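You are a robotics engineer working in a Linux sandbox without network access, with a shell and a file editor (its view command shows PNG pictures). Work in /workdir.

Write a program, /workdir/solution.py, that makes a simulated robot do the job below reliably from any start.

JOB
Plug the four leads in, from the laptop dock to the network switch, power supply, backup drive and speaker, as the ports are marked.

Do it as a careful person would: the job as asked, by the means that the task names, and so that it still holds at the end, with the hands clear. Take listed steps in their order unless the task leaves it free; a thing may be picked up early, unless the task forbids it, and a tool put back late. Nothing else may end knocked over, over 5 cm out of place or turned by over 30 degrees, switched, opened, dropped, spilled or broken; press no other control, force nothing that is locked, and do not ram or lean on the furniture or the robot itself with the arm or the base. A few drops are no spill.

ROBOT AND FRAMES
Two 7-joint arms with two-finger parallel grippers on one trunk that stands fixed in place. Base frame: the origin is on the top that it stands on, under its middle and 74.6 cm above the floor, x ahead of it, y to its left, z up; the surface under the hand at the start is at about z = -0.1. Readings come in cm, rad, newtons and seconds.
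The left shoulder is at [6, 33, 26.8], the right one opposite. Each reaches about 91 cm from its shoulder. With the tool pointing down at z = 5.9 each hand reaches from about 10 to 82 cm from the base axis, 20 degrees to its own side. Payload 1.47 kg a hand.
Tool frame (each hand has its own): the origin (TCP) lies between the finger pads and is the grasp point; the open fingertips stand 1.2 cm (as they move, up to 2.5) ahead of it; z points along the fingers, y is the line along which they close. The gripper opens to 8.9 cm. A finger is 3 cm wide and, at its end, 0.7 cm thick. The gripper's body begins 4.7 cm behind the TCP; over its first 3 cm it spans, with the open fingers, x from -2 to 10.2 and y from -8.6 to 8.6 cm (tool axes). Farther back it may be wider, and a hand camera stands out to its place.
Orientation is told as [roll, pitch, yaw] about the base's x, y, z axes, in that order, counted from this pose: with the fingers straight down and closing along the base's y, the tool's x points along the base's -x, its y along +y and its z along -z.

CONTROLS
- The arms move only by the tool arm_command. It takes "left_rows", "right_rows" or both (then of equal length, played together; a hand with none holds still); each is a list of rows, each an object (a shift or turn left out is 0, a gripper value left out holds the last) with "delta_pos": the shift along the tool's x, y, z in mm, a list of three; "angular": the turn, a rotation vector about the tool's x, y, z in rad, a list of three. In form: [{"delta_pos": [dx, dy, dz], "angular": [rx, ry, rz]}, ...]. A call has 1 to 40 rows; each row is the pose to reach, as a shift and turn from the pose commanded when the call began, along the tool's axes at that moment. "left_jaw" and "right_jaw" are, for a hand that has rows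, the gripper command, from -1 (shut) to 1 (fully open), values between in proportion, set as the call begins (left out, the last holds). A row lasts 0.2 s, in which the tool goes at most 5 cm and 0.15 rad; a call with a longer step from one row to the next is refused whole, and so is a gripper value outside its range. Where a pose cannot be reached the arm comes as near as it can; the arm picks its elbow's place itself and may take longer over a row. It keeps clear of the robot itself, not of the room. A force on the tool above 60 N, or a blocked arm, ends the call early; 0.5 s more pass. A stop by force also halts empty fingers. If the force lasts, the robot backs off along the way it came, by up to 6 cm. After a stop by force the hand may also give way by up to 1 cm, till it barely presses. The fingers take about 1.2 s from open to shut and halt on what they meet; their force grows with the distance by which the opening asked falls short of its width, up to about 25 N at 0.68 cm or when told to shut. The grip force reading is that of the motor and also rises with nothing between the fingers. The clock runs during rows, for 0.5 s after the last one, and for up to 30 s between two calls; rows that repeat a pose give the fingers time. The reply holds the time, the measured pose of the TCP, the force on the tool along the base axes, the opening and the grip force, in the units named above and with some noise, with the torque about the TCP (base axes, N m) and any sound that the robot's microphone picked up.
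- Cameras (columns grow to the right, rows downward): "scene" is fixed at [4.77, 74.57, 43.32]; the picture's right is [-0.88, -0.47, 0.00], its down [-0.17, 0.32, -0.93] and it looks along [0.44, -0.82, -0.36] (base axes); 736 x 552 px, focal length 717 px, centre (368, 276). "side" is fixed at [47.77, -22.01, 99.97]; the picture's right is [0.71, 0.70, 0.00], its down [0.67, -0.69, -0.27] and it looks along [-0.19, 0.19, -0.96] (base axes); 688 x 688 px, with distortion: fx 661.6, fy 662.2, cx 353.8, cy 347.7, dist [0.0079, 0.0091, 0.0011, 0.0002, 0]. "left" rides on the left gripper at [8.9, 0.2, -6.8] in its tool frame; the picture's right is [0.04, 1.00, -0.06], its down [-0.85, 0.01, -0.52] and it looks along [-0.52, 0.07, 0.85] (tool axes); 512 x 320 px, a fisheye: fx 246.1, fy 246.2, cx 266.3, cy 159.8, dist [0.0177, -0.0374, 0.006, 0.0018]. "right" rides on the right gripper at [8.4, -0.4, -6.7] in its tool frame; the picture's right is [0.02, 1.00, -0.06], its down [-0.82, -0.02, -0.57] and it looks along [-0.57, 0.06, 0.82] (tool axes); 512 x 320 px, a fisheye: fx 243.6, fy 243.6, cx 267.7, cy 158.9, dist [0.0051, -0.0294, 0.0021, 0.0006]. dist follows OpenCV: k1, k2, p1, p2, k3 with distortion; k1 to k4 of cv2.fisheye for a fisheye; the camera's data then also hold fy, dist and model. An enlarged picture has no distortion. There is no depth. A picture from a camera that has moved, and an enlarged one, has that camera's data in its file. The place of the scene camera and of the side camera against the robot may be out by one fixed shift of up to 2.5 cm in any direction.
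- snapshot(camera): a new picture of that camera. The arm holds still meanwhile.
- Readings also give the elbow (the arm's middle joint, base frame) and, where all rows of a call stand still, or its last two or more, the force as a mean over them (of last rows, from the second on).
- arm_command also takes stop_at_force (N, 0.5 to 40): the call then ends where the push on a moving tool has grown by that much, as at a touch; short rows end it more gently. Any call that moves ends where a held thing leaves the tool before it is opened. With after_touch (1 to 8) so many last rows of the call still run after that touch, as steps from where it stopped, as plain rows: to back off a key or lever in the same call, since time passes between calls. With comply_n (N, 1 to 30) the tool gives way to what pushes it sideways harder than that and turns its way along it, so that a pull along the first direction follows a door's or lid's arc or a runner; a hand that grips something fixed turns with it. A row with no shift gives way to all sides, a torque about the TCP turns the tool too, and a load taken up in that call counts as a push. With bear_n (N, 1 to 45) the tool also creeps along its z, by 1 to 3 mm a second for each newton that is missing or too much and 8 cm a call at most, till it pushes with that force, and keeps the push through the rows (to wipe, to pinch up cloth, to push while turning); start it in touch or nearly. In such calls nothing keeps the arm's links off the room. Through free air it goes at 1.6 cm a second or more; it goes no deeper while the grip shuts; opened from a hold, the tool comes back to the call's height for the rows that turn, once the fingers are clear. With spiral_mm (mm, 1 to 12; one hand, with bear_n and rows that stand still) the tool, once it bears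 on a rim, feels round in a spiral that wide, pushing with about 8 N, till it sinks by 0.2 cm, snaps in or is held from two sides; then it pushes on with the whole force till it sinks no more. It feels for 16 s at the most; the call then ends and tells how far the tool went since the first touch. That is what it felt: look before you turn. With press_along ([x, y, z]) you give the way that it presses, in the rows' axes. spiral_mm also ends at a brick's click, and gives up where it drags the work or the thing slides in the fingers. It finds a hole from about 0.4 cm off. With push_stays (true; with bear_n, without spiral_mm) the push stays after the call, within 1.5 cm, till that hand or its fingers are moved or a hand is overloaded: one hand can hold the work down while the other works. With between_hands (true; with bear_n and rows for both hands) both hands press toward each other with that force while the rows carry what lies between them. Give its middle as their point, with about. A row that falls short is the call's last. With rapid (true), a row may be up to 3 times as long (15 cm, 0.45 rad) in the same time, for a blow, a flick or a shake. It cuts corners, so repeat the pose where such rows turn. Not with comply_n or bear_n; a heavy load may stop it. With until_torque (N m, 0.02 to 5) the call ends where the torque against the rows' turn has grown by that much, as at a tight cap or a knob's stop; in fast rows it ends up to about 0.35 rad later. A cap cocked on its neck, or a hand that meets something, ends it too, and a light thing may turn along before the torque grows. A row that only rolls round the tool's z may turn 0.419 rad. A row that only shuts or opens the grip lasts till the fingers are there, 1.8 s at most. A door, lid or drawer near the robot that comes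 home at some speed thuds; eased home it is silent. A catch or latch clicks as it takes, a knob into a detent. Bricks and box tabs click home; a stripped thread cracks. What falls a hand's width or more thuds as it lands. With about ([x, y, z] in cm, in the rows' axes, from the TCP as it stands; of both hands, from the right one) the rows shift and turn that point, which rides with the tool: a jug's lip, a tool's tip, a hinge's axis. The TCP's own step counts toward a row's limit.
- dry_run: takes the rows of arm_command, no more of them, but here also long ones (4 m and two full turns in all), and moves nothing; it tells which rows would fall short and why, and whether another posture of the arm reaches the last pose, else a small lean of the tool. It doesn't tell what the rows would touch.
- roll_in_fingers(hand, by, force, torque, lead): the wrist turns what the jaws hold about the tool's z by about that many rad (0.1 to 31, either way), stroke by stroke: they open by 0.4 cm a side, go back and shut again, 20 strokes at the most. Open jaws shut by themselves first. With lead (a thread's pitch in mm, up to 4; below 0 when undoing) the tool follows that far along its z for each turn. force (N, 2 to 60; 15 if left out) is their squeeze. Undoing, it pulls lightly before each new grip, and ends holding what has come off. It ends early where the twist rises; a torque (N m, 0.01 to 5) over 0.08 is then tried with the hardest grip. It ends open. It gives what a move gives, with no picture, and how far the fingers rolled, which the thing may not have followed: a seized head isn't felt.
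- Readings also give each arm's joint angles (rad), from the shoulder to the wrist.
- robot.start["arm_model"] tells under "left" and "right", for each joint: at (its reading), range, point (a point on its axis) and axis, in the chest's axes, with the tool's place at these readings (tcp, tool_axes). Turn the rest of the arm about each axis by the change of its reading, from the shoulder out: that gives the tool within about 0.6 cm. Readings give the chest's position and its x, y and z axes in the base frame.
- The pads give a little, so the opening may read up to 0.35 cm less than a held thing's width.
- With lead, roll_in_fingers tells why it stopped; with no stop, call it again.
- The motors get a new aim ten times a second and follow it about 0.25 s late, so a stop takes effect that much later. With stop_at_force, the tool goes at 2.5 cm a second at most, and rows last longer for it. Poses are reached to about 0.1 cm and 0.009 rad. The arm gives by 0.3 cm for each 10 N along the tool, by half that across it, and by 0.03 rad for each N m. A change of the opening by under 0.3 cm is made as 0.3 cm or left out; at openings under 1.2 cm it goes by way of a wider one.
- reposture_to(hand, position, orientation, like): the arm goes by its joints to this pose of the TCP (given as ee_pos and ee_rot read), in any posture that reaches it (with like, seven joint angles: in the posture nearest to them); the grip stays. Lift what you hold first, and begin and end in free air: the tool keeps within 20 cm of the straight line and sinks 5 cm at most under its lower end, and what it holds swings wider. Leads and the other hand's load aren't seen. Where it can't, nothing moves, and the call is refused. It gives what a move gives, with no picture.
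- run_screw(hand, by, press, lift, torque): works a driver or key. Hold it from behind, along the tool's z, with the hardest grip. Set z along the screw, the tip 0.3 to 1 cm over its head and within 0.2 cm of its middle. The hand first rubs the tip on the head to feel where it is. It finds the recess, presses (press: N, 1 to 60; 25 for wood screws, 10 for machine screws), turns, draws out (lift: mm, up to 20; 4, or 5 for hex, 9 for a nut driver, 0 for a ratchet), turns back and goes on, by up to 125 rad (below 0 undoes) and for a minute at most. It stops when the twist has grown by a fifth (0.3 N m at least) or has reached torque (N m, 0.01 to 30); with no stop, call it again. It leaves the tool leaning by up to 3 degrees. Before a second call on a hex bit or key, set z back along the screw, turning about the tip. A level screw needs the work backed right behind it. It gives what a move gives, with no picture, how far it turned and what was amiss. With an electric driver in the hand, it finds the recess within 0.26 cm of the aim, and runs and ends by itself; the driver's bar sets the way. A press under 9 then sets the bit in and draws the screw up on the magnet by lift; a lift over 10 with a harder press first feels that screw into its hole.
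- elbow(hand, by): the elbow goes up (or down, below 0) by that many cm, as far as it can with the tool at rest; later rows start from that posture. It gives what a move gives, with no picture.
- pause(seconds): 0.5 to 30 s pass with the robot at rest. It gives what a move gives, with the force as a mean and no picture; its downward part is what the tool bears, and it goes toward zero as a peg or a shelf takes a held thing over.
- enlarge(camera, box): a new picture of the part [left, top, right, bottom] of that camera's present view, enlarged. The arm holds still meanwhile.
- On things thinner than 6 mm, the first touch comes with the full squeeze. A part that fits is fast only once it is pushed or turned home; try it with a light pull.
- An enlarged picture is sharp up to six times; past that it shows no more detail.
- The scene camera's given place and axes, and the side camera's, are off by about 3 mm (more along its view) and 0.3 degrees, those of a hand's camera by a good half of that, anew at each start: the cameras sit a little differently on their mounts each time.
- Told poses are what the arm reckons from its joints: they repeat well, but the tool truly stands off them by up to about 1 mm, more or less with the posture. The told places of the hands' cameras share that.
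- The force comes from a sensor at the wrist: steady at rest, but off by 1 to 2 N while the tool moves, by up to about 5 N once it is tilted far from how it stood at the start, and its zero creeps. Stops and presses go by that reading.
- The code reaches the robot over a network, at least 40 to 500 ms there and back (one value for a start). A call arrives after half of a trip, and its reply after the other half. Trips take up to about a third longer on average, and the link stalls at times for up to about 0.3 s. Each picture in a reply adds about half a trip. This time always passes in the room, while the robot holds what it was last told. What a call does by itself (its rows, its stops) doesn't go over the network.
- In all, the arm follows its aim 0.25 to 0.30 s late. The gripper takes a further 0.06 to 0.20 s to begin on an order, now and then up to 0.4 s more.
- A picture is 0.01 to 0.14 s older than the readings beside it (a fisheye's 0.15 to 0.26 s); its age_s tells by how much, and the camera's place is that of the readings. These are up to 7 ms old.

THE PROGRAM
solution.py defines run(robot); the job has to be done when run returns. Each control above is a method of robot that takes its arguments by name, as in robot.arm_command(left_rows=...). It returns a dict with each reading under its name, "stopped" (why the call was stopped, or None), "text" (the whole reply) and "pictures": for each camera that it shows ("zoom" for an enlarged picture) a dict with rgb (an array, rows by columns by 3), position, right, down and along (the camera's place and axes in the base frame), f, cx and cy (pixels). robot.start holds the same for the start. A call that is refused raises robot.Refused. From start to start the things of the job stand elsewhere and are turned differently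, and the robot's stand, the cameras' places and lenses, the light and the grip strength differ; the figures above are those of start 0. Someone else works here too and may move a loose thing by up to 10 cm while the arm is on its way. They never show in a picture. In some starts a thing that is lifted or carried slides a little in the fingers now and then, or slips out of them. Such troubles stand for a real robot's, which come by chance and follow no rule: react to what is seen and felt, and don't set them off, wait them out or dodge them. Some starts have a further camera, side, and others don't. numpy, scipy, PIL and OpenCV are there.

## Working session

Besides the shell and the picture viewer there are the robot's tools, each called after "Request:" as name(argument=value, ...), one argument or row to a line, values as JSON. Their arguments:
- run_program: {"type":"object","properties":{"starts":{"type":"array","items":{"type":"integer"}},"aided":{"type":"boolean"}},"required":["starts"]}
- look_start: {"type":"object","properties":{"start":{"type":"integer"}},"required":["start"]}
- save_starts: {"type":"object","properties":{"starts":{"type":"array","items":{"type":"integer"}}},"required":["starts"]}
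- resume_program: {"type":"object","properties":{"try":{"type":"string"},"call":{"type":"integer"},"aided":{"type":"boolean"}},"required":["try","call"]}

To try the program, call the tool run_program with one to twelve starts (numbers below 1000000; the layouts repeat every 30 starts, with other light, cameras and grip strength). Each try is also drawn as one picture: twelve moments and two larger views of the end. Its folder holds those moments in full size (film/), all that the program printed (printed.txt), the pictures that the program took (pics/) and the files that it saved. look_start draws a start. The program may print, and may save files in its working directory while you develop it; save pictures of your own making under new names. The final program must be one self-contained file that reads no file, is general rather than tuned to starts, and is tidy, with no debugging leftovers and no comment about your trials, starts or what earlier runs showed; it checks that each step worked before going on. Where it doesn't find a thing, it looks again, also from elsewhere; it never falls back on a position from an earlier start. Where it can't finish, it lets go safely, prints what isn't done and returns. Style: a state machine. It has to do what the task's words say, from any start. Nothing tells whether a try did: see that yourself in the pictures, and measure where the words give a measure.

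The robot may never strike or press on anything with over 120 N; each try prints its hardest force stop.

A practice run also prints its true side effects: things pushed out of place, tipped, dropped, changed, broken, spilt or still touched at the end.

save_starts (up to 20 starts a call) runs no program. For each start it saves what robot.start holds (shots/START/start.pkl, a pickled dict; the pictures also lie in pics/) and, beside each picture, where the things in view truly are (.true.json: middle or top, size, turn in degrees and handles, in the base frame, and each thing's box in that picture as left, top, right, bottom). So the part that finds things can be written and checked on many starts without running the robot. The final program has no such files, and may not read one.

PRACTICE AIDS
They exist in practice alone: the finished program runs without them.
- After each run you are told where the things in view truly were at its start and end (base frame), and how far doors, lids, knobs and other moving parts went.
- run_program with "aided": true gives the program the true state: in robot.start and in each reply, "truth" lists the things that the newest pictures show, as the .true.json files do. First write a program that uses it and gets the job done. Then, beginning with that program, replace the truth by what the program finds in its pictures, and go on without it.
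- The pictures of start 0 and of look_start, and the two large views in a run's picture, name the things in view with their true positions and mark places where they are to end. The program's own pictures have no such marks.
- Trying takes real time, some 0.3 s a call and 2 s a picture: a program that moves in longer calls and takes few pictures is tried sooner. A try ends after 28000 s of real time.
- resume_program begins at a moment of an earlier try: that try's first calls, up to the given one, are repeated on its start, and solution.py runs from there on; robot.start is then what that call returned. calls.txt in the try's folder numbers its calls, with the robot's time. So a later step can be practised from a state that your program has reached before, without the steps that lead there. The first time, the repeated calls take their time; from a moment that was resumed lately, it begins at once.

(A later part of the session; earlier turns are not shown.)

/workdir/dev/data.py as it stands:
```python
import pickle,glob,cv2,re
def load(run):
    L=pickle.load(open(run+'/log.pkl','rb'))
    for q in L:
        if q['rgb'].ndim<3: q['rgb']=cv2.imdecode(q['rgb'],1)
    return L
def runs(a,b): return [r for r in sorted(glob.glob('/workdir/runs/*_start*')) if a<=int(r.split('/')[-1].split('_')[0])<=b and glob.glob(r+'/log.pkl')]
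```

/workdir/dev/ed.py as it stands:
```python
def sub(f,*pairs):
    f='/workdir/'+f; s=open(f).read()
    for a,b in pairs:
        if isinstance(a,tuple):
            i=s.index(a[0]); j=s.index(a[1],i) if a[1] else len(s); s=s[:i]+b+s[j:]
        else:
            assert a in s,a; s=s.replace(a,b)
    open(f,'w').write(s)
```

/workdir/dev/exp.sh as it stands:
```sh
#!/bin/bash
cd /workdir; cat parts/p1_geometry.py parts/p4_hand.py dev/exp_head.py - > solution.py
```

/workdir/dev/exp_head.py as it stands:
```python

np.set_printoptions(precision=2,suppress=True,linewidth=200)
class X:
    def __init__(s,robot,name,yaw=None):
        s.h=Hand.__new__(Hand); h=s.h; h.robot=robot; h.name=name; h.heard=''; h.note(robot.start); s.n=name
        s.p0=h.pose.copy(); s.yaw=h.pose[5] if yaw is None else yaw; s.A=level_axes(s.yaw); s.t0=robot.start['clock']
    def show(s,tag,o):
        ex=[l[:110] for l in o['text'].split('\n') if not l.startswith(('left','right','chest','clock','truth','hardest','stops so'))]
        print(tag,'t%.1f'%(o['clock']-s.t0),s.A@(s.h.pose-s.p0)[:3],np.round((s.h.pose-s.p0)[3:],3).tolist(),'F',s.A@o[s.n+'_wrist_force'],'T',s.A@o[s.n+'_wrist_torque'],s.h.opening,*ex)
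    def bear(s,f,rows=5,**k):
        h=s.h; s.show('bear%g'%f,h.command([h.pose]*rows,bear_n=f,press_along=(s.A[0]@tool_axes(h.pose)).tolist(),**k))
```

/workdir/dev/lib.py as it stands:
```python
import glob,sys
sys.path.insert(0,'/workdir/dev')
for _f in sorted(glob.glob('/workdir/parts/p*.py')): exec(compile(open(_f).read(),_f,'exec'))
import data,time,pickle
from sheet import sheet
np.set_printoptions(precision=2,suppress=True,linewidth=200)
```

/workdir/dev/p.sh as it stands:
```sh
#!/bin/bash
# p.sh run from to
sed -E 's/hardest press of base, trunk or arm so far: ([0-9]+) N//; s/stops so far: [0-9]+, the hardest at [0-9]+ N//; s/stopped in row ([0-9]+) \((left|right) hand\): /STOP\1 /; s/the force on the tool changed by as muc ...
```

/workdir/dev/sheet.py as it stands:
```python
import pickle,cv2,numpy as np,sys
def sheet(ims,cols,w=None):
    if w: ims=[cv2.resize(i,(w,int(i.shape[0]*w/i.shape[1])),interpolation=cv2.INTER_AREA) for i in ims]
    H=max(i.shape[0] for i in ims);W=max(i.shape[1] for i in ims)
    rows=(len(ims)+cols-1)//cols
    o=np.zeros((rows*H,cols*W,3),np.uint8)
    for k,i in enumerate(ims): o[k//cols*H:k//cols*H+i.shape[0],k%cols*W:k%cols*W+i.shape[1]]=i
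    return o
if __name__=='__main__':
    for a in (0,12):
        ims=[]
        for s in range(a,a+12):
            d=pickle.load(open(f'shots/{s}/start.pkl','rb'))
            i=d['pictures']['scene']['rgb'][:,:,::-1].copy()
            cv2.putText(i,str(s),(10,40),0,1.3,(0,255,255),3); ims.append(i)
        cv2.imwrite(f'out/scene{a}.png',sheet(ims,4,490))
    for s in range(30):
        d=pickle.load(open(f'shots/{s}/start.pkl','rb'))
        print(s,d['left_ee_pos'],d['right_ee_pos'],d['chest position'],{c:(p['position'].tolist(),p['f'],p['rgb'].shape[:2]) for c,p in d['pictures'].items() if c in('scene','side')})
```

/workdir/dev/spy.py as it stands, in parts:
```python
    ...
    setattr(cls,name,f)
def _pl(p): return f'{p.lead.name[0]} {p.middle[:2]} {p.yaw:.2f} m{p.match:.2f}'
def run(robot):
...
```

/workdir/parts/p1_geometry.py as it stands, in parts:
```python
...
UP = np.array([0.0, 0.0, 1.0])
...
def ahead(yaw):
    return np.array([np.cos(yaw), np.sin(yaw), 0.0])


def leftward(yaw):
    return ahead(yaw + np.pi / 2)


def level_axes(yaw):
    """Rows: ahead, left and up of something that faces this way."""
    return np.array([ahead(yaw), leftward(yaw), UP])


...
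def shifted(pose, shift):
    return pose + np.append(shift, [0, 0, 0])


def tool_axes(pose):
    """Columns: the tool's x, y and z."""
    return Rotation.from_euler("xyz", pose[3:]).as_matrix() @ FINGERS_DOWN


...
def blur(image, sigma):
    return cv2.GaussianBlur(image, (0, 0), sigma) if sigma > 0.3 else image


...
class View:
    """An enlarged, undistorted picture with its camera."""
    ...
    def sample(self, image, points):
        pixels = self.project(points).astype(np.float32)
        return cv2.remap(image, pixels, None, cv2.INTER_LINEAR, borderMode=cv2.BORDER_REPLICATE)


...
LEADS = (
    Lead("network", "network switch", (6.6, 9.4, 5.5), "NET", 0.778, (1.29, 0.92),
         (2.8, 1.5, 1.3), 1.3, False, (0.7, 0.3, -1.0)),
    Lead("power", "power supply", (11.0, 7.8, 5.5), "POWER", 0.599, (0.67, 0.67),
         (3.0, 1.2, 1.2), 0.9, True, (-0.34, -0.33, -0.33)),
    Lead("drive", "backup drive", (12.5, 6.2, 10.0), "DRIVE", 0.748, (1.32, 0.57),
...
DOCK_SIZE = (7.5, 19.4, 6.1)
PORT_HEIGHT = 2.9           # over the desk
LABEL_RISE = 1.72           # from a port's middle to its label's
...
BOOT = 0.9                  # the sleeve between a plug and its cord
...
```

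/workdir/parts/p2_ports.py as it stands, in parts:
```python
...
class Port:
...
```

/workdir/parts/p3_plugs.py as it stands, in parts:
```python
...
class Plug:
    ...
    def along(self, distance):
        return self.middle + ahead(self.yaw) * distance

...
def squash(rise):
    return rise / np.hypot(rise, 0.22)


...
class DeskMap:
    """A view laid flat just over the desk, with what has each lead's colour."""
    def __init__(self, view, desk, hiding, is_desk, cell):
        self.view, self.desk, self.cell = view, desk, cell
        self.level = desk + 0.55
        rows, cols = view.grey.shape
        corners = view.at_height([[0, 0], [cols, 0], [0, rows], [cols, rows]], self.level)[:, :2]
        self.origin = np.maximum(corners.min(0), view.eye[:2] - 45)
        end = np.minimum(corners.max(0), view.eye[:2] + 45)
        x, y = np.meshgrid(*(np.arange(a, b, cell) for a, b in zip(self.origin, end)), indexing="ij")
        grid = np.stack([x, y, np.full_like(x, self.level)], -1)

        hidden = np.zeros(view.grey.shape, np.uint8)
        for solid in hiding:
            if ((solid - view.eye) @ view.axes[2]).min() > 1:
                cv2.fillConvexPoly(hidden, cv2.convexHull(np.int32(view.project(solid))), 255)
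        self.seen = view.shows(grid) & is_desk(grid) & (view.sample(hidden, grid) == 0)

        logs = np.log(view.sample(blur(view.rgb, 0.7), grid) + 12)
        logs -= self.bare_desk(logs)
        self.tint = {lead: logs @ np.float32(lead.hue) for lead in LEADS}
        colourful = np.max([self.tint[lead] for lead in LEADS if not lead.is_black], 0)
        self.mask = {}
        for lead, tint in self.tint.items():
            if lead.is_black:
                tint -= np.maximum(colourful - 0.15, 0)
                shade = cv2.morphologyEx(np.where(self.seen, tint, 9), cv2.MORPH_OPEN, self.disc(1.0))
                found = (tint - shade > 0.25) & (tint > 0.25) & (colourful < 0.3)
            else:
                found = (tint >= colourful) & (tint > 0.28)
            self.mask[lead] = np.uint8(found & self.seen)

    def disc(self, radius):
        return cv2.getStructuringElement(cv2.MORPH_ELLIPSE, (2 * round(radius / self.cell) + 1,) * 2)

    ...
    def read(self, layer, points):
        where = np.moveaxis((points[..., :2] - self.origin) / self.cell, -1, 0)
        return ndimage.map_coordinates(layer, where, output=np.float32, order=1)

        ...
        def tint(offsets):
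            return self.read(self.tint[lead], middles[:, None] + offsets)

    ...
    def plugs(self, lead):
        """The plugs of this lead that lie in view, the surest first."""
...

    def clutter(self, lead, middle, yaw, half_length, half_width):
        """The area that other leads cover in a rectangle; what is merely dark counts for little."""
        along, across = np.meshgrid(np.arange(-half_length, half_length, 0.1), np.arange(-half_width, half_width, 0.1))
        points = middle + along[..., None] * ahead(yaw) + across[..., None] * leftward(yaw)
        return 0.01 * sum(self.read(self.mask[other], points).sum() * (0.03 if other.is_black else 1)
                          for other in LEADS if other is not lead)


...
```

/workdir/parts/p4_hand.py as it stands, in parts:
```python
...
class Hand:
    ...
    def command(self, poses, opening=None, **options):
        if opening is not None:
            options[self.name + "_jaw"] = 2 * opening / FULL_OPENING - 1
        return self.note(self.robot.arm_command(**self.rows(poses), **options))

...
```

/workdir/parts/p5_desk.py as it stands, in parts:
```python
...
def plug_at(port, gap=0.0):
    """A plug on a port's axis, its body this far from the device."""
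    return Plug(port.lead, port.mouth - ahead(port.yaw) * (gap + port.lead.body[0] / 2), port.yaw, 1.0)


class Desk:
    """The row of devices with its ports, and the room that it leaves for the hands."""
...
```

Request:
run_program(
  starts=[0],
  aided=true,
)

```text
start 0: the program ran to its end; ended at 64 s after 269 calls; force stops 0; side effects: none; picture: runs/016_start0/film.png
truly, at the start (base frame, cm): network lead middle [21.2, 10.4, 0.1]; network plug middle [36.7, -0.7, 0.5], turned -101.0 degrees; network plug middle [30.3, 26.1, 0.5], turned -94.0 degrees; power lead middle [31.8, 7.1, 0.1]; power plug middle [36.8, 5.3, 0.5], turned -30.0 degrees; power plug middle [39.8, 14.4, 0.5], turned -64.0 degrees; drive lead middle [39.8, -15.7, 0.1]; drive plug middle [48.6, -11.9, 0.4], turned -109.0 degrees; drive plug middle [44.2, -17.6, 0.4], turned -44.0 degrees; sound lead middle [33.9, -28.4, 0.1]; sound plug middle [32.0, -7.1, 0.5], turned -36.0 degrees; sound plug middle [49.1, -29.4, 0.5], turned -17.0 degrees
truly, at the end (base frame, cm): network lead middle [21.2, 10.4, 0.1]; network plug middle [36.7, -0.7, 0.5], turned -101.0 degrees; network plug middle [30.3, 26.1, 0.5], turned -94.0 degrees; power lead middle [31.8, 7.1, 0.1]; power plug middle [36.8, 5.3, 0.5], turned -30.0 degrees; power plug middle [39.8, 14.4, 0.5], turned -64.0 degrees; drive lead middle [39.8, -15.7, 0.1]; drive plug middle [48.6, -11.9, 0.4], turned -109.0 degrees; drive plug middle [44.2, -17.6, 0.4], turned -44.0 degrees; sound lead middle [33.9, -28.4, 0.1]; sound plug middle [32.0, -7.1, 0.5], turned -36.0 degrees; sound plug middle [49.1, -29.4, 0.5], turned -17.0 degrees
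left [-2.531, 0.972, 2.763, 2.449, -0.309, 1.625, -1.772] [-10.49, 46.88, 47.41]
right [-0.009, -0.878, 0.246, 2.447, 0.187, 1.557, -1.99] [-13.3, -31.5, 49.4]
left [-2.29, 0.62, 2.48, 2.318, 2.77, -1.353, 0.37] [-0.49, 45.4, 53.1]
right [-0.89, -0.747, 0.777, 2.32, -2.637, -1.426, -0.346] [-1.99, -17.29, 50.8]
left
17 m.. mm. mmm mmm m55 ..5 ..5 OOO OOO 
25 ... ... ... ... ... ... OOO OOO OOO 
35 ... ... ... ... ... ... ... OOO OOO 
45 ... ... ... ... ... ... ... 66x 66x 
60 666 ... ... ... ... 6xx 66x 666 666 
right
17 OOO ... ... ... ... mmm mmm mmm 
25 OOO ... ... ... ... ... .55 ... 
35 666 ... ... ... ... ... ... ... 
45 666 66x ... ... ... ... ... ... 
60 666 666 666 66x ... ... ... ... 
(30, 5, 24, 0) True [-0.108, 0.349, 1.218, 1.824, 2.787, -1.216, 1.218] [18.21, 29.4, 53.7]
(28, -8, 20, 0) True [0.475, 0.693, 1.007, 1.466, 2.548, -1.311, 1.531] [22.58, 19.49, 47.49]
(50, -5, 22, 1) False [0.663, 1.1, 0.696, 0.464, 2.532, -1.67, 1.705] [25.88, 13.1, 36.51]
(25, 10, 20, -1) True [-0.721, 0.278, 1.803, 2.182, 2.824, -1.042, 0.251] [14.5, 33.71, 55.31]
(45, 50, 22, 0) True [-1.26, 0.759, 1.389, 1.653, 2.386, -1.391, 0.239] [17.3, 51.32, 47.41]
(20, 25, 20, 1) True [-2.194, 0.541, 2.876, 2.613, 2.978, -1.063, 1.799] [0.81, 42.49, 54.49]
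(50, 30, 22, -1) True [-0.724, 0.853, 1.422, 1.573, 2.295, -1.459, -0.255] [26.39, 44.08, 45.5]
(25, 50, 22, 0) True [-2.295, 0.754, 2.1, 2.353, 2.484, -1.295, 0.161] [-2.6, 49.59, 49.99]
(36, 0, 20, 0) True [0.183, 0.653, 1.038, 1.555, 2.562, -1.274, 1.307] [24.68, 24.91, 48.52]
(26, 38, 28, 0) True [-1.885, 0.867, 2.365, 2.354, 2.578, -1.501, 0.731] [3.3, 53.1, 48.61]
```

```bash
cd /workdir && cat > dev/t9.py <<'E'
exec(open('/workdir/dev/lib.py').read())
ims=[]
for r in data.runs(13,13):
    for k,q in enumerate(data.load(r)):
        if q['tag']=='check_seat':
            c=q['chart']; v=View(q,tool_axes(q['pose'])@q['err']); name,m=c['seat']; m=m+0.1*UP
            a,b=np.meshgrid(np.arange(1,-6,-.03),np.arange(2,-2,-.03),indexing='ij')
            g=m+a[...,None]*ahead(c['yaw'])+b[...,None]*leftward(c['yaw'])
            i=np.uint8(255*(v.sample(v.rgb,g)/255)**.8)[:,:,::-1].copy()
            L=[l for l in LEADS if l.name==name][0]
            for d in(0,L.body[0],L.body[0]+BOOT): y=int((1+d)/.03); i[y,:25]=(0,0,255)
            ims.append(i)
cv2.imwrite('/workdir/out/show.png',sheet(ims,12,None))
E
python dev/t9.py
```

```text
(no output)
```

View /workdir/out/show.png

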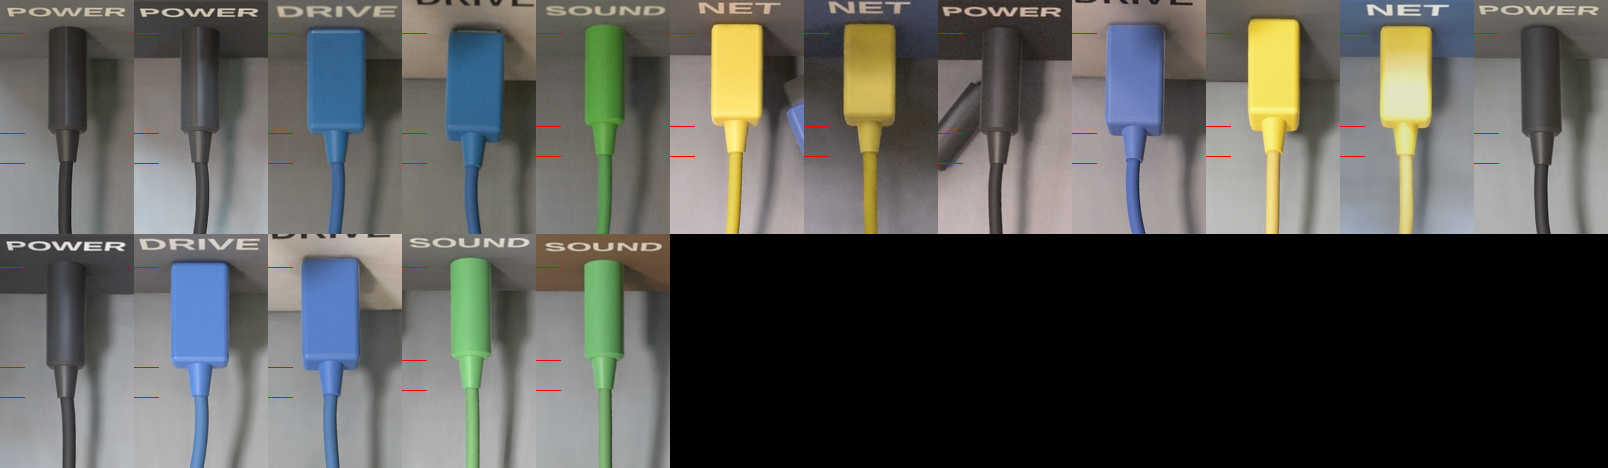

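```bash
cd /workdir && dev/p.sh 013_start0 | awk '/== gauge_port.*backup drive/,/== find_plug call 104/' | cut -c1-220 | tail -32; dev/p.sh 013_start0 | tail -2
```

```text
== gauge_port call 1024 t 451 pic 90 drive backup drive
 1026 r [ 49.64 -17.33 11.9 ] [ 0. -0.17 0.23] [ 0.7 -0.5 -0.5] 8.83  E-15 J1.8,-1.0
 gauge ('drive', array([ 0.12, -18.96, 2.88]), 0.98)
== sight_plug call 1027 t 454 pic 91 drive backup drive
 1028 r [ 47.81 -15.24 11.24] [ 0. -0. 0.42] [ 0.4 -0.4 -0.3] 8.83  E-14 J1.7,-1.2
 pic | 91 | d [ 44.34 -17.32] 0.43 m0.93
 clutter 0.05
== pick call 1029 t 456 pic 92 drive backup drive
 1030 r [ 43.23 -17.87 6.48] [0. 0. 0.43] [ 0.2 -0.3 0. ] 2.72  E-14 J2.0,-1.0
 1031 r [ 43.24 -17.85 6.39] [0. 0. 0.43] [ 0.4 -0.3 -0.1] 2.72  E-14 J2.0,-1.0
 1032 r [ 43.24 -17.82 3.18] [0. 0. 0.43] [0.6 0. 0.3] 2.72 {g7.0} E-14 J2.0,-0.9
 1033 r [ 43.22 -17.81 2.35] [0. 0. 0.43] [-0.1 0.1 0.2] 2.72 {g3.5} E-14 J2.0,-0.9 STOP12 touch
 1034 r [ 43.22 -17.81 2.35] [0. 0. 0.43] [0. 0. 0.] 2.72  E-14 J2.0,-0.9
 1035 r [ 43.21 -17.82 2.47] [0. 0. 0.43] [0.2 0. 0. ] 1.66  E-14 J2.0,-0.9
 touch [-0.06 -0.03 -0.04 -0.04 -0.03 -0.07]
== carry call 1035 t 468 pic 92 drive backup drive
 1036 r [-1.68 -0.07 -0.1 ] [-0. 0.01 0.23] [ 0.42 -0.4 -0.3 ] 1.66 {g8} E-14 J1.7,-1.1
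 1037 r [-1.71 0.03 0.01] [ 0. -0. 0.23] [ 0.25 -0.26 0.1 ] 1.66  E-14 J1.8,-1.1
== push_home call 1037 t 475 pic 92 drive backup drive
 1038 r [-0.65 0.01 0.02] [ 0. -0. 0.23] [ 0.32 -0.38 -0.1 ] 1.66 {g3.5} E-14 J1.7,-1.1 STOP14 touch
 1039 r [0.04 0.02 0.17] [0.01 0.05 0.21] [-8.01 1.33 2.3 ] 1.73 {'bear_n': 15} E-14 J1.6,-1.2 went: [0.55, 0.11, 0.17] heard: snap
 1040 r [0.04 0.01 0.18] [0.01 0.05 0.21] [ 0.2 -0.46 -0.1 ] 2.91  E-14 J1.6,-1.2
 1041 r [ 0.24 -0.03 4.99] [0.02 0.04 0.21] [ 0.41 -0.91 -0.3 ] 2.91  E-14 J1.5,-1.3
== check_seat call 1041 t 499 pic 92 drive backup drive
 1042 r [ 51.52 -17.76 10.7 ] [-0. 0.09 0.22] [ 1.4 -0.6 -0.2] 7.68  E-15 J1.4,-1.4 STOP3 the force on the tool passed its limit at 90 N (the readings are from after the stop)
 seat drive [ 0.03 -0.17] -0.02 m0.46
== find_plug call 1043 t 500 pic 93
END t 780 cpu 165
WANT [46.7 3.1 2.9] [39.7 33.7 2.9] [45.5 7.4 2.9] [42.8 19.5 2.9] [48.5 -5.4 2.9] [ 51.3 -17.5 2.9] [47.8 -1. 2.9] [ 55. -31.6 2.9]
```

```bash
cd /workdir && dev/exp.sh <<'E'
def run(robot):
    x=X(robot,'left')
    for f in (8,12,16,20,24,28,32,36,40,45):
        x.bear(f,about=[-2.9,0,1.85],comply_n=2)
    h=x.h
    x.bear(1,about=[-2.9,0,1.85],comply_n=2)
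    p=h.pose
    for d in (.05,.1,.15,.2,.3,.4,.5,.6,.8):
        x.show('pull',h.command([shifted(p,-d*x.A[0])]*3))
E
```

```text
(no output)
```

Request:
resume_program(
  try="013_start17",
  call=720,
)

```text
start 17: the program ran to its end; ended at 387 s after 20 calls; force stops 0; side effects: dock power lead b is still touched; picture: runs/017_start17/film.png
truly, at the start (base frame, cm): network lead middle [19.2, 14.3, 0.2]; network plug middle [30.0, -1.4, 0.6], turned -113.0 degrees; network plug middle [34.9, 27.1, 0.6], turned -95.0 degrees; power lead middle [31.0, 17.4, 0.2]; power plug middle [28.8, 7.4, 0.5], turned -158.0 degrees; power plug middle [39.1, 14.4, 0.5], turned -130.0 degrees; drive lead middle [27.4, -15.5, 0.2]; drive plug middle [37.6, -8.5, 0.4], turned -71.0 degrees; drive plug middle [30.8, -21.9, 0.4], turned -97.0 degrees; sound lead middle [18.8, -30.3, 0.2]; sound plug middle [17.4, -7.5, 0.5], turned -17.0 degrees; sound plug middle [33.4, -40.1, 0.5], turned -66.0 degrees
truly, at the end (base frame, cm): network lead middle [28.3, 10.5, 1.0]; network plug middle [39.6, -5.5, 3.0], turned -95.0 degrees; network plug middle [42.0, 25.7, 3.0], turned -94.0 degrees; power lead middle [30.0, 14.2, 0.7]; power plug middle [28.3, 7.0, 0.5], turned -137.0 degrees; power plug middle [39.9, 11.3, 2.8], turned -96.0 degrees; drive lead middle [27.4, -15.5, 0.2]; drive plug middle [37.6, -8.5, 0.4], turned -71.0 degrees; drive plug middle [30.8, -21.9, 0.4], turned -97.0 degrees; sound lead middle [18.8, -30.3, 0.2]; sound plug middle [17.4, -7.5, 0.5], turned -17.0 degrees; sound plug middle [33.4, -40.1, 0.5], turned -66.0 degrees
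bear8 t1.7 [ 0.27 -0.    0.03] [-0.001, 0.008, -0.002] F [-7.66  0.68  2.8 ] T [ 0.11 -0.05  0.03] 1.15
bear12 t3.4 [ 0.37 -0.    0.05] [0.0, 0.017, -0.005] F [-12.08   0.78   3.4 ] T [0.1  0.03 0.03] 1.15
bear16 t5.0 [0.49 0.01 0.06] [-0.002, 0.027, -0.009] F [-16.2  -0.5   0.5] T [ 0.11  0.23 -0.01] 1.15
bear20 t6.7 [0.54 0.04 0.03] [-0.004, 0.01, -0.012] F [-20.85  -0.02   1.2 ] T [0.11 0.31 0.01] 1.15
bear24 t8.3 [0.9  0.03 0.  ] [0.0, -0.004, -0.014] F [-22.64  -0.24   0.  ] T [0.1  0.52 0.09] 1.15 heard: snap
bear28 t10.0 [ 0.88  0.04 -0.02] [0.0, -0.021, -0.018] F [-28.74  -0.35  -0.5 ] T [0.07 0.65 0.1 ] 1.15
bear32 t11.7 [ 0.86  0.04 -0.05] [0.002, -0.057, -0.017] F [-32.06  -0.18  -1.3 ] T [0.06 0.77 0.09] 1.15
bear36 t13.3 [ 0.86  0.04 -0.07] [0.003, -0.09, -0.019] F [-33.71  -0.99  -3.1 ] T [0.05 0.87 0.1 ] 1.15
bear40 t15.0 [ 0.96  0.03 -0.11] [0.005, -0.139, -0.019] F [-38.14  -0.69  -3.  ] T [0.05 0.87 0.1 ] 1.15
bear45 t16.7 [ 1.09  0.04 -0.15] [0.009, -0.168, -0.014] F [-44.58  -0.33  -3.5 ] T [0.07 1.09 0.2 ] 1.15
bear1 t18.3 [ 0.86  0.05 -0.37] [-0.002, -0.284, -0.009] F [-4.46 -2.21 -5.1 ] T [0.01 0.5  0.08] 1.15
pull t19.6 [ 0.86  0.05 -0.38] [-0.002, -0.284, -0.011] F [-4.27 -2.09 -5.1 ] T [0.02 0.47 0.04] 1.15
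pull t20.8 [ 0.86  0.05 -0.38] [-0.002, -0.285, -0.011] F [-1.45 -3.71 -7.5 ] T [-0.    0.48  0.04] 1.15
pull t22.1 [ 0.85  0.05 -0.38] [-0.002, -0.287, -0.01] F [ 1.82 -3.18 -7.8 ] T [0.06 0.43 0.01] 1.15
pull t23.4 [ 0.85  0.04 -0.38] [-0.004, -0.289, -0.005] F [ 6.22 -4.49 -9.6 ] T [ 0.03  0.36 -0.13] 1.15
pull t24.6 [ 0.84  0.05 -0.38] [-0.002, -0.291, -0.009] F [ 10.46  -5.   -11.2 ] T [-0.03  0.31 -0.08] 1.15
pull t25.9 [ 0.83  0.05 -0.38] [-0.007, -0.294, -0.005] F [ 19.54  -5.79 -13.4 ] T [-0.01  0.17 -0.11] 1.15
pull t27.1 [-0.51  0.08  0.02] [0.008, -0.283, -0.011] F [-0.46 -0.53  0.1 ] T [ 0.05 -0.07  0.03] 1.15 heard: pop
pull t28.4 [ 0.18  0.04 -0.38] [-0.004, -0.28, -0.009] F [-4.48 -0.51  2.5 ] T [ 0.06 -0.11  0.03] 1.15
pull t29.7 [ 0.18  0.05 -0.38] [-0.006, -0.282, -0.011] F [-2.34 -2.46  0.7 ] T [ 0.01 -0.07 -0.03] 1.15
```

```bash
cd /workdir && dev/exp.sh <<'E'
def run(robot):
    x=X(robot,'left')
    x.bear(12,rows=8,about=[-2.9,0,1.85],comply_n=2)
    for f in (20,28,36,45,45):
        x.bear(f,about=[-2.9,0,1.85],comply_n=30)
    h=x.h
    x.show('rest',h.command([h.pose]*2))
    x.show('pull',h.command([shifted(h.pose,-d*x.A[0]) for d in np.arange(.04,.41,.04)],stop_at_force=3))
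    x.show('rest',h.command([h.pose]*3,2.4))
E
```

```text
(no output)
```

Request:
resume_program(
  try="013_start17",
  call=720,
)

```text
start 17: the program ran to its end; ended at 373 s after 9 calls; force stops 0; side effects: dock power lead b is still touched; dock supply is still touched; picture: runs/018_start17/film.png
truly, at the start (base frame, cm): network lead middle [19.2, 14.3, 0.2]; network plug middle [30.0, -1.4, 0.6], turned -113.0 degrees; network plug middle [34.9, 27.1, 0.6], turned -95.0 degrees; power lead middle [31.0, 17.4, 0.2]; power plug middle [28.8, 7.4, 0.5], turned -158.0 degrees; power plug middle [39.1, 14.4, 0.5], turned -130.0 degrees; drive lead middle [27.4, -15.5, 0.2]; drive plug middle [37.6, -8.5, 0.4], turned -71.0 degrees; drive plug middle [30.8, -21.9, 0.4], turned -97.0 degrees; sound lead middle [18.8, -30.3, 0.2]; sound plug middle [17.4, -7.5, 0.5], turned -17.0 degrees; sound plug middle [33.4, -40.1, 0.5], turned -66.0 degrees
truly, at the end (base frame, cm): network lead middle [28.3, 10.5, 1.0]; network plug middle [39.6, -5.5, 3.0], turned -95.0 degrees; network plug middle [42.0, 25.7, 3.0], turned -94.0 degrees; power lead middle [30.4, 14.1, 0.9]; power plug middle [28.3, 7.0, 0.5], turned -137.0 degrees; power plug middle [40.6, 11.2, 2.9], turned -94.0 degrees; drive lead middle [27.4, -15.5, 0.2]; drive plug middle [37.6, -8.5, 0.4], turned -71.0 degrees; drive plug middle [30.8, -21.9, 0.4], turned -97.0 degrees; sound lead middle [18.8, -30.3, 0.2]; sound plug middle [17.4, -7.5, 0.5], turned -17.0 degrees; sound plug middle [33.4, -40.1, 0.5], turned -66.0 degrees
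bear12 t2.3 [0.38 0.02 0.06] [-0.001, 0.017, -0.006] F [-10.94   0.26   1.5 ] T [0.09 0.08 0.01] 1.15
bear20 t4.0 [ 0.57 -0.01  0.07] [0.003, 0.025, -0.005] F [-20.7   2.3   6.2] T [0.16 0.12 0.07] 1.15
bear28 t5.6 [ 1.   -0.01  0.03] [0.005, 0.032, -0.009] F [-28.34   2.58   5.4 ] T [0.17 0.19 0.07] 1.15 heard: snap
bear36 t7.3 [ 1.1  -0.01  0.  ] [0.008, 0.046, -0.01] F [-36.82   4.91   8.1 ] T [0.23 0.43 0.13] 1.15
bear45 t9.0 [ 1.45 -0.   -0.05] [0.007, 0.055, -0.011] F [-43.47   5.46   6.8 ] T [0.07 0.54 0.21] 1.15
bear45 t10.6 [ 1.45 -0.   -0.05] [0.007, 0.055, -0.011] F [-47.38   5.39   7.9 ] T [0.06 0.46 0.23] 1.15
rest t11.7 [ 1.45 -0.   -0.05] [0.007, 0.055, -0.011] F [-46.96   5.12   7.8 ] T [0.15 0.5  0.24] 1.15
pull t14.3 [ 1.45 -0.   -0.05] [0.007, 0.054, -0.011] F [-36.98   2.89   5.4 ] T [0.18 0.63 0.15] 1.15
rest t16.2 [ 1.49 -0.6  -0.09] [0.0, 0.024, -0.014] F [-36.89  -7.22   2.6 ] T [ 0.27 -0.33  0.23] 2.33
```

```bash
cd /workdir && dev/p.sh 013_start0 | grep -B2 "clutter 0.2" | grep pic | head -3; dev/p.sh 013_start17 | awk '/== check_seat call 872/,/== push_home call 1044/' | grep -v "^ [0-9]* [lr] " | grep -v "^ dry" | cut -c1-150 | head -64
```

```text
 pic | 121 | s [ 47.41 -33.33] 0.26 m0.89
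 pic | 131 | s [ 47.37 -33.31] 0.25 m0.89
 pic | 136 | s [ 46.37 -29.4 ] 0.34 m0.89
== check_seat call 872 t 780 pic 92 drive backup drive
 seat drive [0.25 0.16] 0.00 m0.43
== find_plug call 874 t 783 pic 93
 pic | 93
 pic | 94
 pic | 95 | d [ 38.3 -14.11] -0.09 m0.86
 pic | 96 | d [ 38.33 -14.11] -0.07 m0.67
 pic | 97 | d [ 38.35 -13.37] -0.08 m0.88
 pic | 98 | d [ 38.3 -13.4] -0.08 m0.62
 pic | 99
 pic | 100
 pic | 101 | d [ 38.32 -13.09] -0.10 m0.58
 pic | 102
 pic | 103 | d [ 38.05 -14.54] -0.07 m0.56
 pic | 104
 pic | 105
 pic | 106
== gauge_port call 898 t 808 pic 107 drive laptop dock
 gauge
 gauge
 gauge
== sight_plug call 905 t 816 pic 110 drive laptop dock
 pic | 110
sight_plug: the drive plug is not where it was seen
== recover call 907 t 819 pic 111 drive laptop dock
== find_plug call 908 t 821 pic 111
 pic | 111
 pic | 112
 pic | 113 | d [ 38.31 -14.09] -0.06 m0.82
 pic | 114 | d [ 38.26 -14.1 ] -0.07 m0.59
 pic | 115 | d [ 38.34 -13.4 ] -0.08 m0.87
 pic | 116 | d [ 38.38 -13.41] -0.08 m0.66
 pic | 117
 pic | 118
 pic | 119 | d [ 38.24 -13.01] -0.08 m0.57
 pic | 120
 pic | 121 | d [ 38.05 -14.54] -0.07 m0.58
 pic | 122
 pic | 123
 pic | 124
== gauge_port call 932 t 846 pic 125 drive laptop dock
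 gauge
 gauge
 gauge
== sight_plug call 939 t 854 pic 128 drive laptop dock
 pic | 128
sight_plug: the drive plug is not where it was seen
== recover call 941 t 856 pic 129 drive laptop dock
== find_plug call 942 t 858 pic 129
 pic | 129
 pic | 130
 pic | 131 | d [ 38.31 -14.07] -0.08 m0.84
 pic | 132 | d [ 38.33 -14.11] -0.07 m0.72
 pic | 133 | d [ 38.34 -13.36] -0.08 m0.87
 pic | 134 | d [ 38.31 -13.41] -0.08 m0.62
 pic | 135
 pic | 136
 pic | 137 | d [ 38.19 -13.07] -0.08 m0.58
 pic | 138
 pic | 139 | d [ 38.08 -14.56] -0.09 m0.58
 pic | 140
 pic | 141
 pic | 142
== gauge_port call 966 t 883 pic 143 drive laptop dock
```

```bash
cd /workdir && cat >> dev/lib.py <<'E'
def chart_of(q):
    c=q['chart']; v=View(q,tool_axes(q['pose'])@q['err'])
    d=Desk.__new__(Desk); d.origin=c['origin']; d.yaw=c['yaw']; d.span=c['span']
    return DeskMap(v,c['desk'],c['hiding'],d.is_desk,c['cell'])
def chart_img(m,plugs=(),size=420):
    a,b=np.meshgrid(np.arange(m.seen.shape[0]),np.arange(m.seen.shape[1]),indexing='ij')
    g=np.stack([m.origin[0]+a*m.cell,m.origin[1]+b*m.cell,a*0+m.level],-1)
    i=np.uint8(255*(m.view.sample(m.view.rgb,g)/255)**.8)[:,:,::-1].copy()
    j=np.zeros_like(i); j[m.seen]=128
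    for l,c in zip(LEADS,((0,255,255),(255,255,255),(255,0,0),(0,255,0))): j[m.mask[l]>0]=c
    for p in plugs:
        P=lambda x:tuple(np.int32((x[:2]-m.origin)/m.cell)[::-1].tolist())
        cv2.line(i,P(p.tail),P(p.front),(0,0,255),1); cv2.circle(i,P(p.front),3,(0,0,255),1)
    k=size/max(i.shape); return [cv2.resize(x[::-1,::-1],None,fx=k,fy=k,interpolation=cv2.INTER_AREA) for x in(i,j)]
def R(s): return data.load(glob.glob(f'/workdir/runs/{s}')[0])
E
cat > dev/c.py <<'E'
exec(open('/workdir/dev/lib.py').read())
ims=[]
for a in sys.argv[1:]:
    r,ks=a.split(':'); L=R(r.replace('_','_start'))
    for k in eval(ks+','):
        m=chart_of(L[k]); P=[p for l in LEADS for p in m.plugs(l)]
        print(a,k,*[f'{p.lead.name[0]} {p.middle[:2]} {p.yaw:.2f} m{p.match:.2f}' for p in P],sep=' | ')
        ims+=chart_img(m,P,380)
cv2.imwrite('/workdir/out/show.png',sheet(ims,4,None))
E
cat dev/sheet.py; python dev/c.py 013_0:121,136
```

```text
import pickle,cv2,numpy as np,sys
def sheet(ims,cols,w=None):
    if w: ims=[cv2.resize(i,(w,int(i.shape[0]*w/i.shape[1])),interpolation=cv2.INTER_AREA) for i in ims]
    H=max(i.shape[0] for i in ims);W=max(i.shape[1] for i in ims)
    rows=(len(ims)+cols-1)//cols
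    o=np.zeros((rows*H,cols*W,3),np.uint8)
    for k,i in enumerate(ims): o[k//cols*H:k//cols*H+i.shape[0],k%cols*W:k%cols*W+i.shape[1]]=i
    return o
if __name__=='__main__':
    for a in (0,12):
        ims=[]
        for s in range(a,a+12):
            d=pickle.load(open(f'shots/{s}/start.pkl','rb'))
            i=d['pictures']['scene']['rgb'][:,:,::-1].copy()
            cv2.putText(i,str(s),(10,40),0,1.3,(0,255,255),3); ims.append(i)
        cv2.imwrite(f'out/scene{a}.png',sheet(ims,4,490))
    for s in range(30):
        d=pickle.load(open(f'shots/{s}/start.pkl','rb'))
        print(s,d['left_ee_pos'],d['right_ee_pos'],d['chest position'],{c:(p['position'].tolist(),p['f'],p['rgb'].shape[:2]) for c,p in d['pictures'].items() if c in('scene','side')})
013_0:121,136 | 121 | s [ 47.39 -33.32] 0.26 m0.87
013_0:121,136 | 136 | s [ 46.37 -29.39] 0.33 m0.88
```

View /workdir/out/show.png

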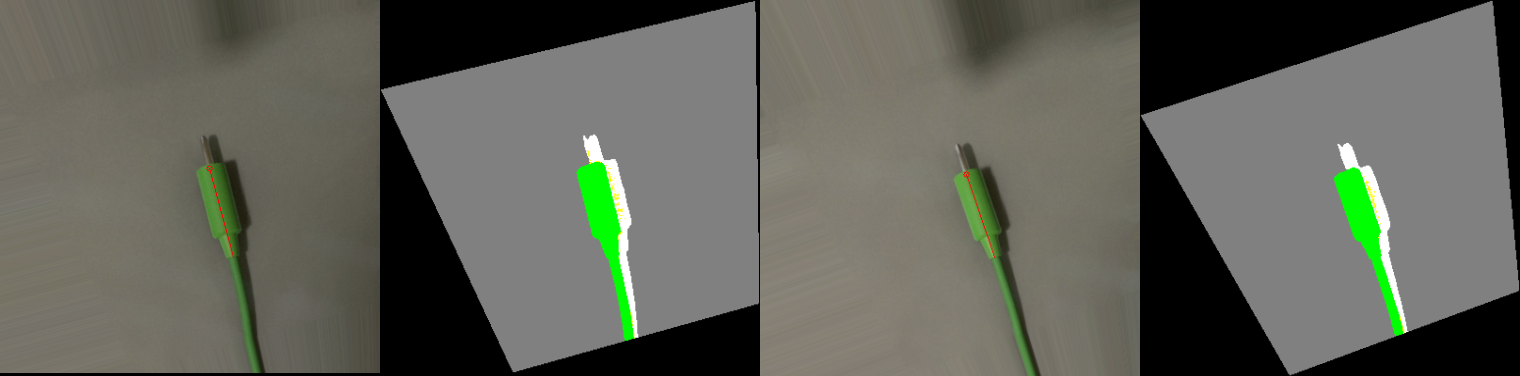

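```bash
cd /workdir && python - <<'E'
import sys; sys.path.insert(0,'dev')
from ed import sub
sub('parts/p1_geometry.py',('PORT_HEIGHT = 2.9 ','PORT_HEIGHT = 3.0 '))
sub('parts/p3_plugs.py',
("""                found = (tint >= colourful) & (tint > 0.28)
            self.mask[lead] = np.uint8(found & self.seen)
""","""                found = (tint >= colourful) & (tint > 0.28)
            self.mask[lead] = cv2.morphologyEx(np.uint8(found & self.seen), cv2.MORPH_OPEN, self.disc(0.11))
"""),
("""    def clutter(self""",'''    def standoff(self, home):
        """How far a plug's shoulders stand behind those of this one; None if there are none."""
        (length, width, height), step = home.lead.body, 0.04
        out, aside = np.meshgrid(np.arange(-1.6, 3.0, step), np.arange(-1.7, 1.7, step), indexing="ij")
        shoulders = home.along(-length / 2)
        sight = shoulders - self.view.eye
        shoulders += sight / sight[2] * height / (5 if home.lead.is_round else 2.5)
        seen = self.read(self.tint[home.lead], shoulders + np.stack([-out, aside], -1) @ level_axes(home.yaw)[:2])
        drawn = abs(aside) < np.interp(out, [-0.02, 0.02, BOOT], [width / 2, 0.36, 0.22])
        scores = cv2.matchTemplate(seen, np.float32(drawn)[10:-35, 10:-10], cv2.TM_CCOEFF_NORMED)
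        _, match, _, (_, row) = cv2.minMaxLoc(scores)
        self.last_match = match
        return (row - 10) * step if match > 0.65 else None

    def clutter(self'''))
E
cat > dev/t9.py <<'E'
exec(open('/workdir/dev/lib.py').read())
for r in data.runs(int(sys.argv[1]),int(sys.argv[2])):
    s=r[-8:]
    for k,q in enumerate(data.load(r)):
        if q.get('chart',{}).get('seat'):
            c=q['chart']; name,mo=c['seat']; L=[l for l in LEADS if l.name==name][0]
            m=chart_of(q); o=m.standoff(plug_at(Port(L,mo,c['yaw'],1)))
            s+=f" | {name[0]} {o if o is None else round(o,2)} m{m.last_match:.2f}"
    print(s)
E
python dev/t9.py 13 13
```

```text
3_start0 | p -0.08 m0.73 | p 0.44 m0.68 | d -0.12 m0.96 | d 0.0 m0.94 | s -0.12 m0.96
_start10
_start17 | n -0.2 m0.93 | n -0.16 m0.94 | p None m0.47 | d -0.16 m0.94
3_start8 | n 0.0 m0.92 | n 0.12 m0.78 | p 0.04 m0.76 | p None m0.64 | d -0.08 m0.96 | d -0.12 m0.96 | s -0.16 m0.96 | s -0.12 m0.96
```

```bash
cd /workdir && python - <<'E'
import sys; sys.path.insert(0,'dev')
from ed import sub
sub('parts/p3_plugs.py',
(("    def standoff(self","    def clutter(self"),'''    def standoff(self, home):
        """How far a plug's shoulders stand behind those of this one; None if there are none."""
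        (length, width, _), step = home.lead.body, 0.04
        out, aside = np.meshgrid(np.arange(-1.4, 3.0, step), np.arange(-1.7, 1.7, step), indexing="ij")
        grid = home.along(-length / 2) + np.stack([-out, aside], -1) @ level_axes(home.yaw)[:2]
        drawn = np.float32(abs(aside) < np.interp(out, [-0.02, 0.02, BOOT], [width / 2, 0.36, 0.22]))
        seen, drawn = (squash(5 * np.gradient(blur(layer, 1.0), axis=1))
                       for layer in (self.read(self.tint[home.lead], grid), drawn))
        _, match, _, (_, row) = cv2.minMaxLoc(cv2.matchTemplate(seen, drawn[10:-35, 10:-10], cv2.TM_CCORR_NORMED))
        self.last_match = match
        return (row - 10) * step if match > 0.5 else None

'''))
E
python dev/t9.py 13 13
```

```text
3_start0 | p -0.04 m0.57 | p -0.04 m0.53 | d 0.0 m0.84 | d 0.12 m0.81 | s -0.08 m0.88
_start10
_start17 | n -0.08 m0.76 | n -0.08 m0.85 | p None m0.32 | d -0.04 m0.84
3_start8 | n 0.24 m0.75 | n 0.12 m0.62 | p 0.08 m0.57 | p None m0.45 | d 0.0 m0.85 | d 0.0 m0.85 | s -0.08 m0.88 | s -0.04 m0.87
```

```bash
cd /workdir && python - <<'E'
import sys; sys.path.insert(0,'dev')
from ed import sub
sub('parts/p3_plugs.py',
("""        _, match, _, (_, row) = cv2.minMaxLoc(cv2.matchTemplate(seen, drawn[10:-35, 10:-10], cv2.TM_CCORR_NORMED))
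""","""        drawn = drawn[10:-35, 10:-10] ** 3
        _, match, _, (_, row) = cv2.minMaxLoc(cv2.matchTemplate(seen, drawn / abs(drawn).sum(), cv2.TM_CCORR))
"""),("if match > 0.5 else None","if match > 0.0 else None"))
sub('dev/t9.py',("""m{m.last_match:.2f}\"""","""m{m.last_match:.2f}\"
            m.standoff(plug_at(Port(L,mo-1.6*leftward(c['yaw']),c['yaw'],1))); s+=f'/{m.last_match:.2f}'"""))
E
python dev/t9.py 13 13
```

```text
3_start0 | p -0.04 m0.80/0.23 | p -0.08 m0.76/0.08 | d -0.04 m0.92/-0.00 | d 0.12 m0.86/0.01 | s -0.08 m0.91/0.04
_start10
_start17 | n -0.08 m0.88/0.14 | n -0.08 m0.92/0.07 | p 0.72 m0.48/-0.02 | d -0.04 m0.82/0.03
3_start8 | n 0.2 m0.89/0.20 | n 0.08 m0.77/0.14 | p 0.04 m0.86/0.44 | p -0.04 m0.73/0.01 | d -0.04 m0.89/0.03 | d 0.0 m0.86/0.01 | s -0.12 m0.84/0.04 | s -0.04 m0.83/0.02
```

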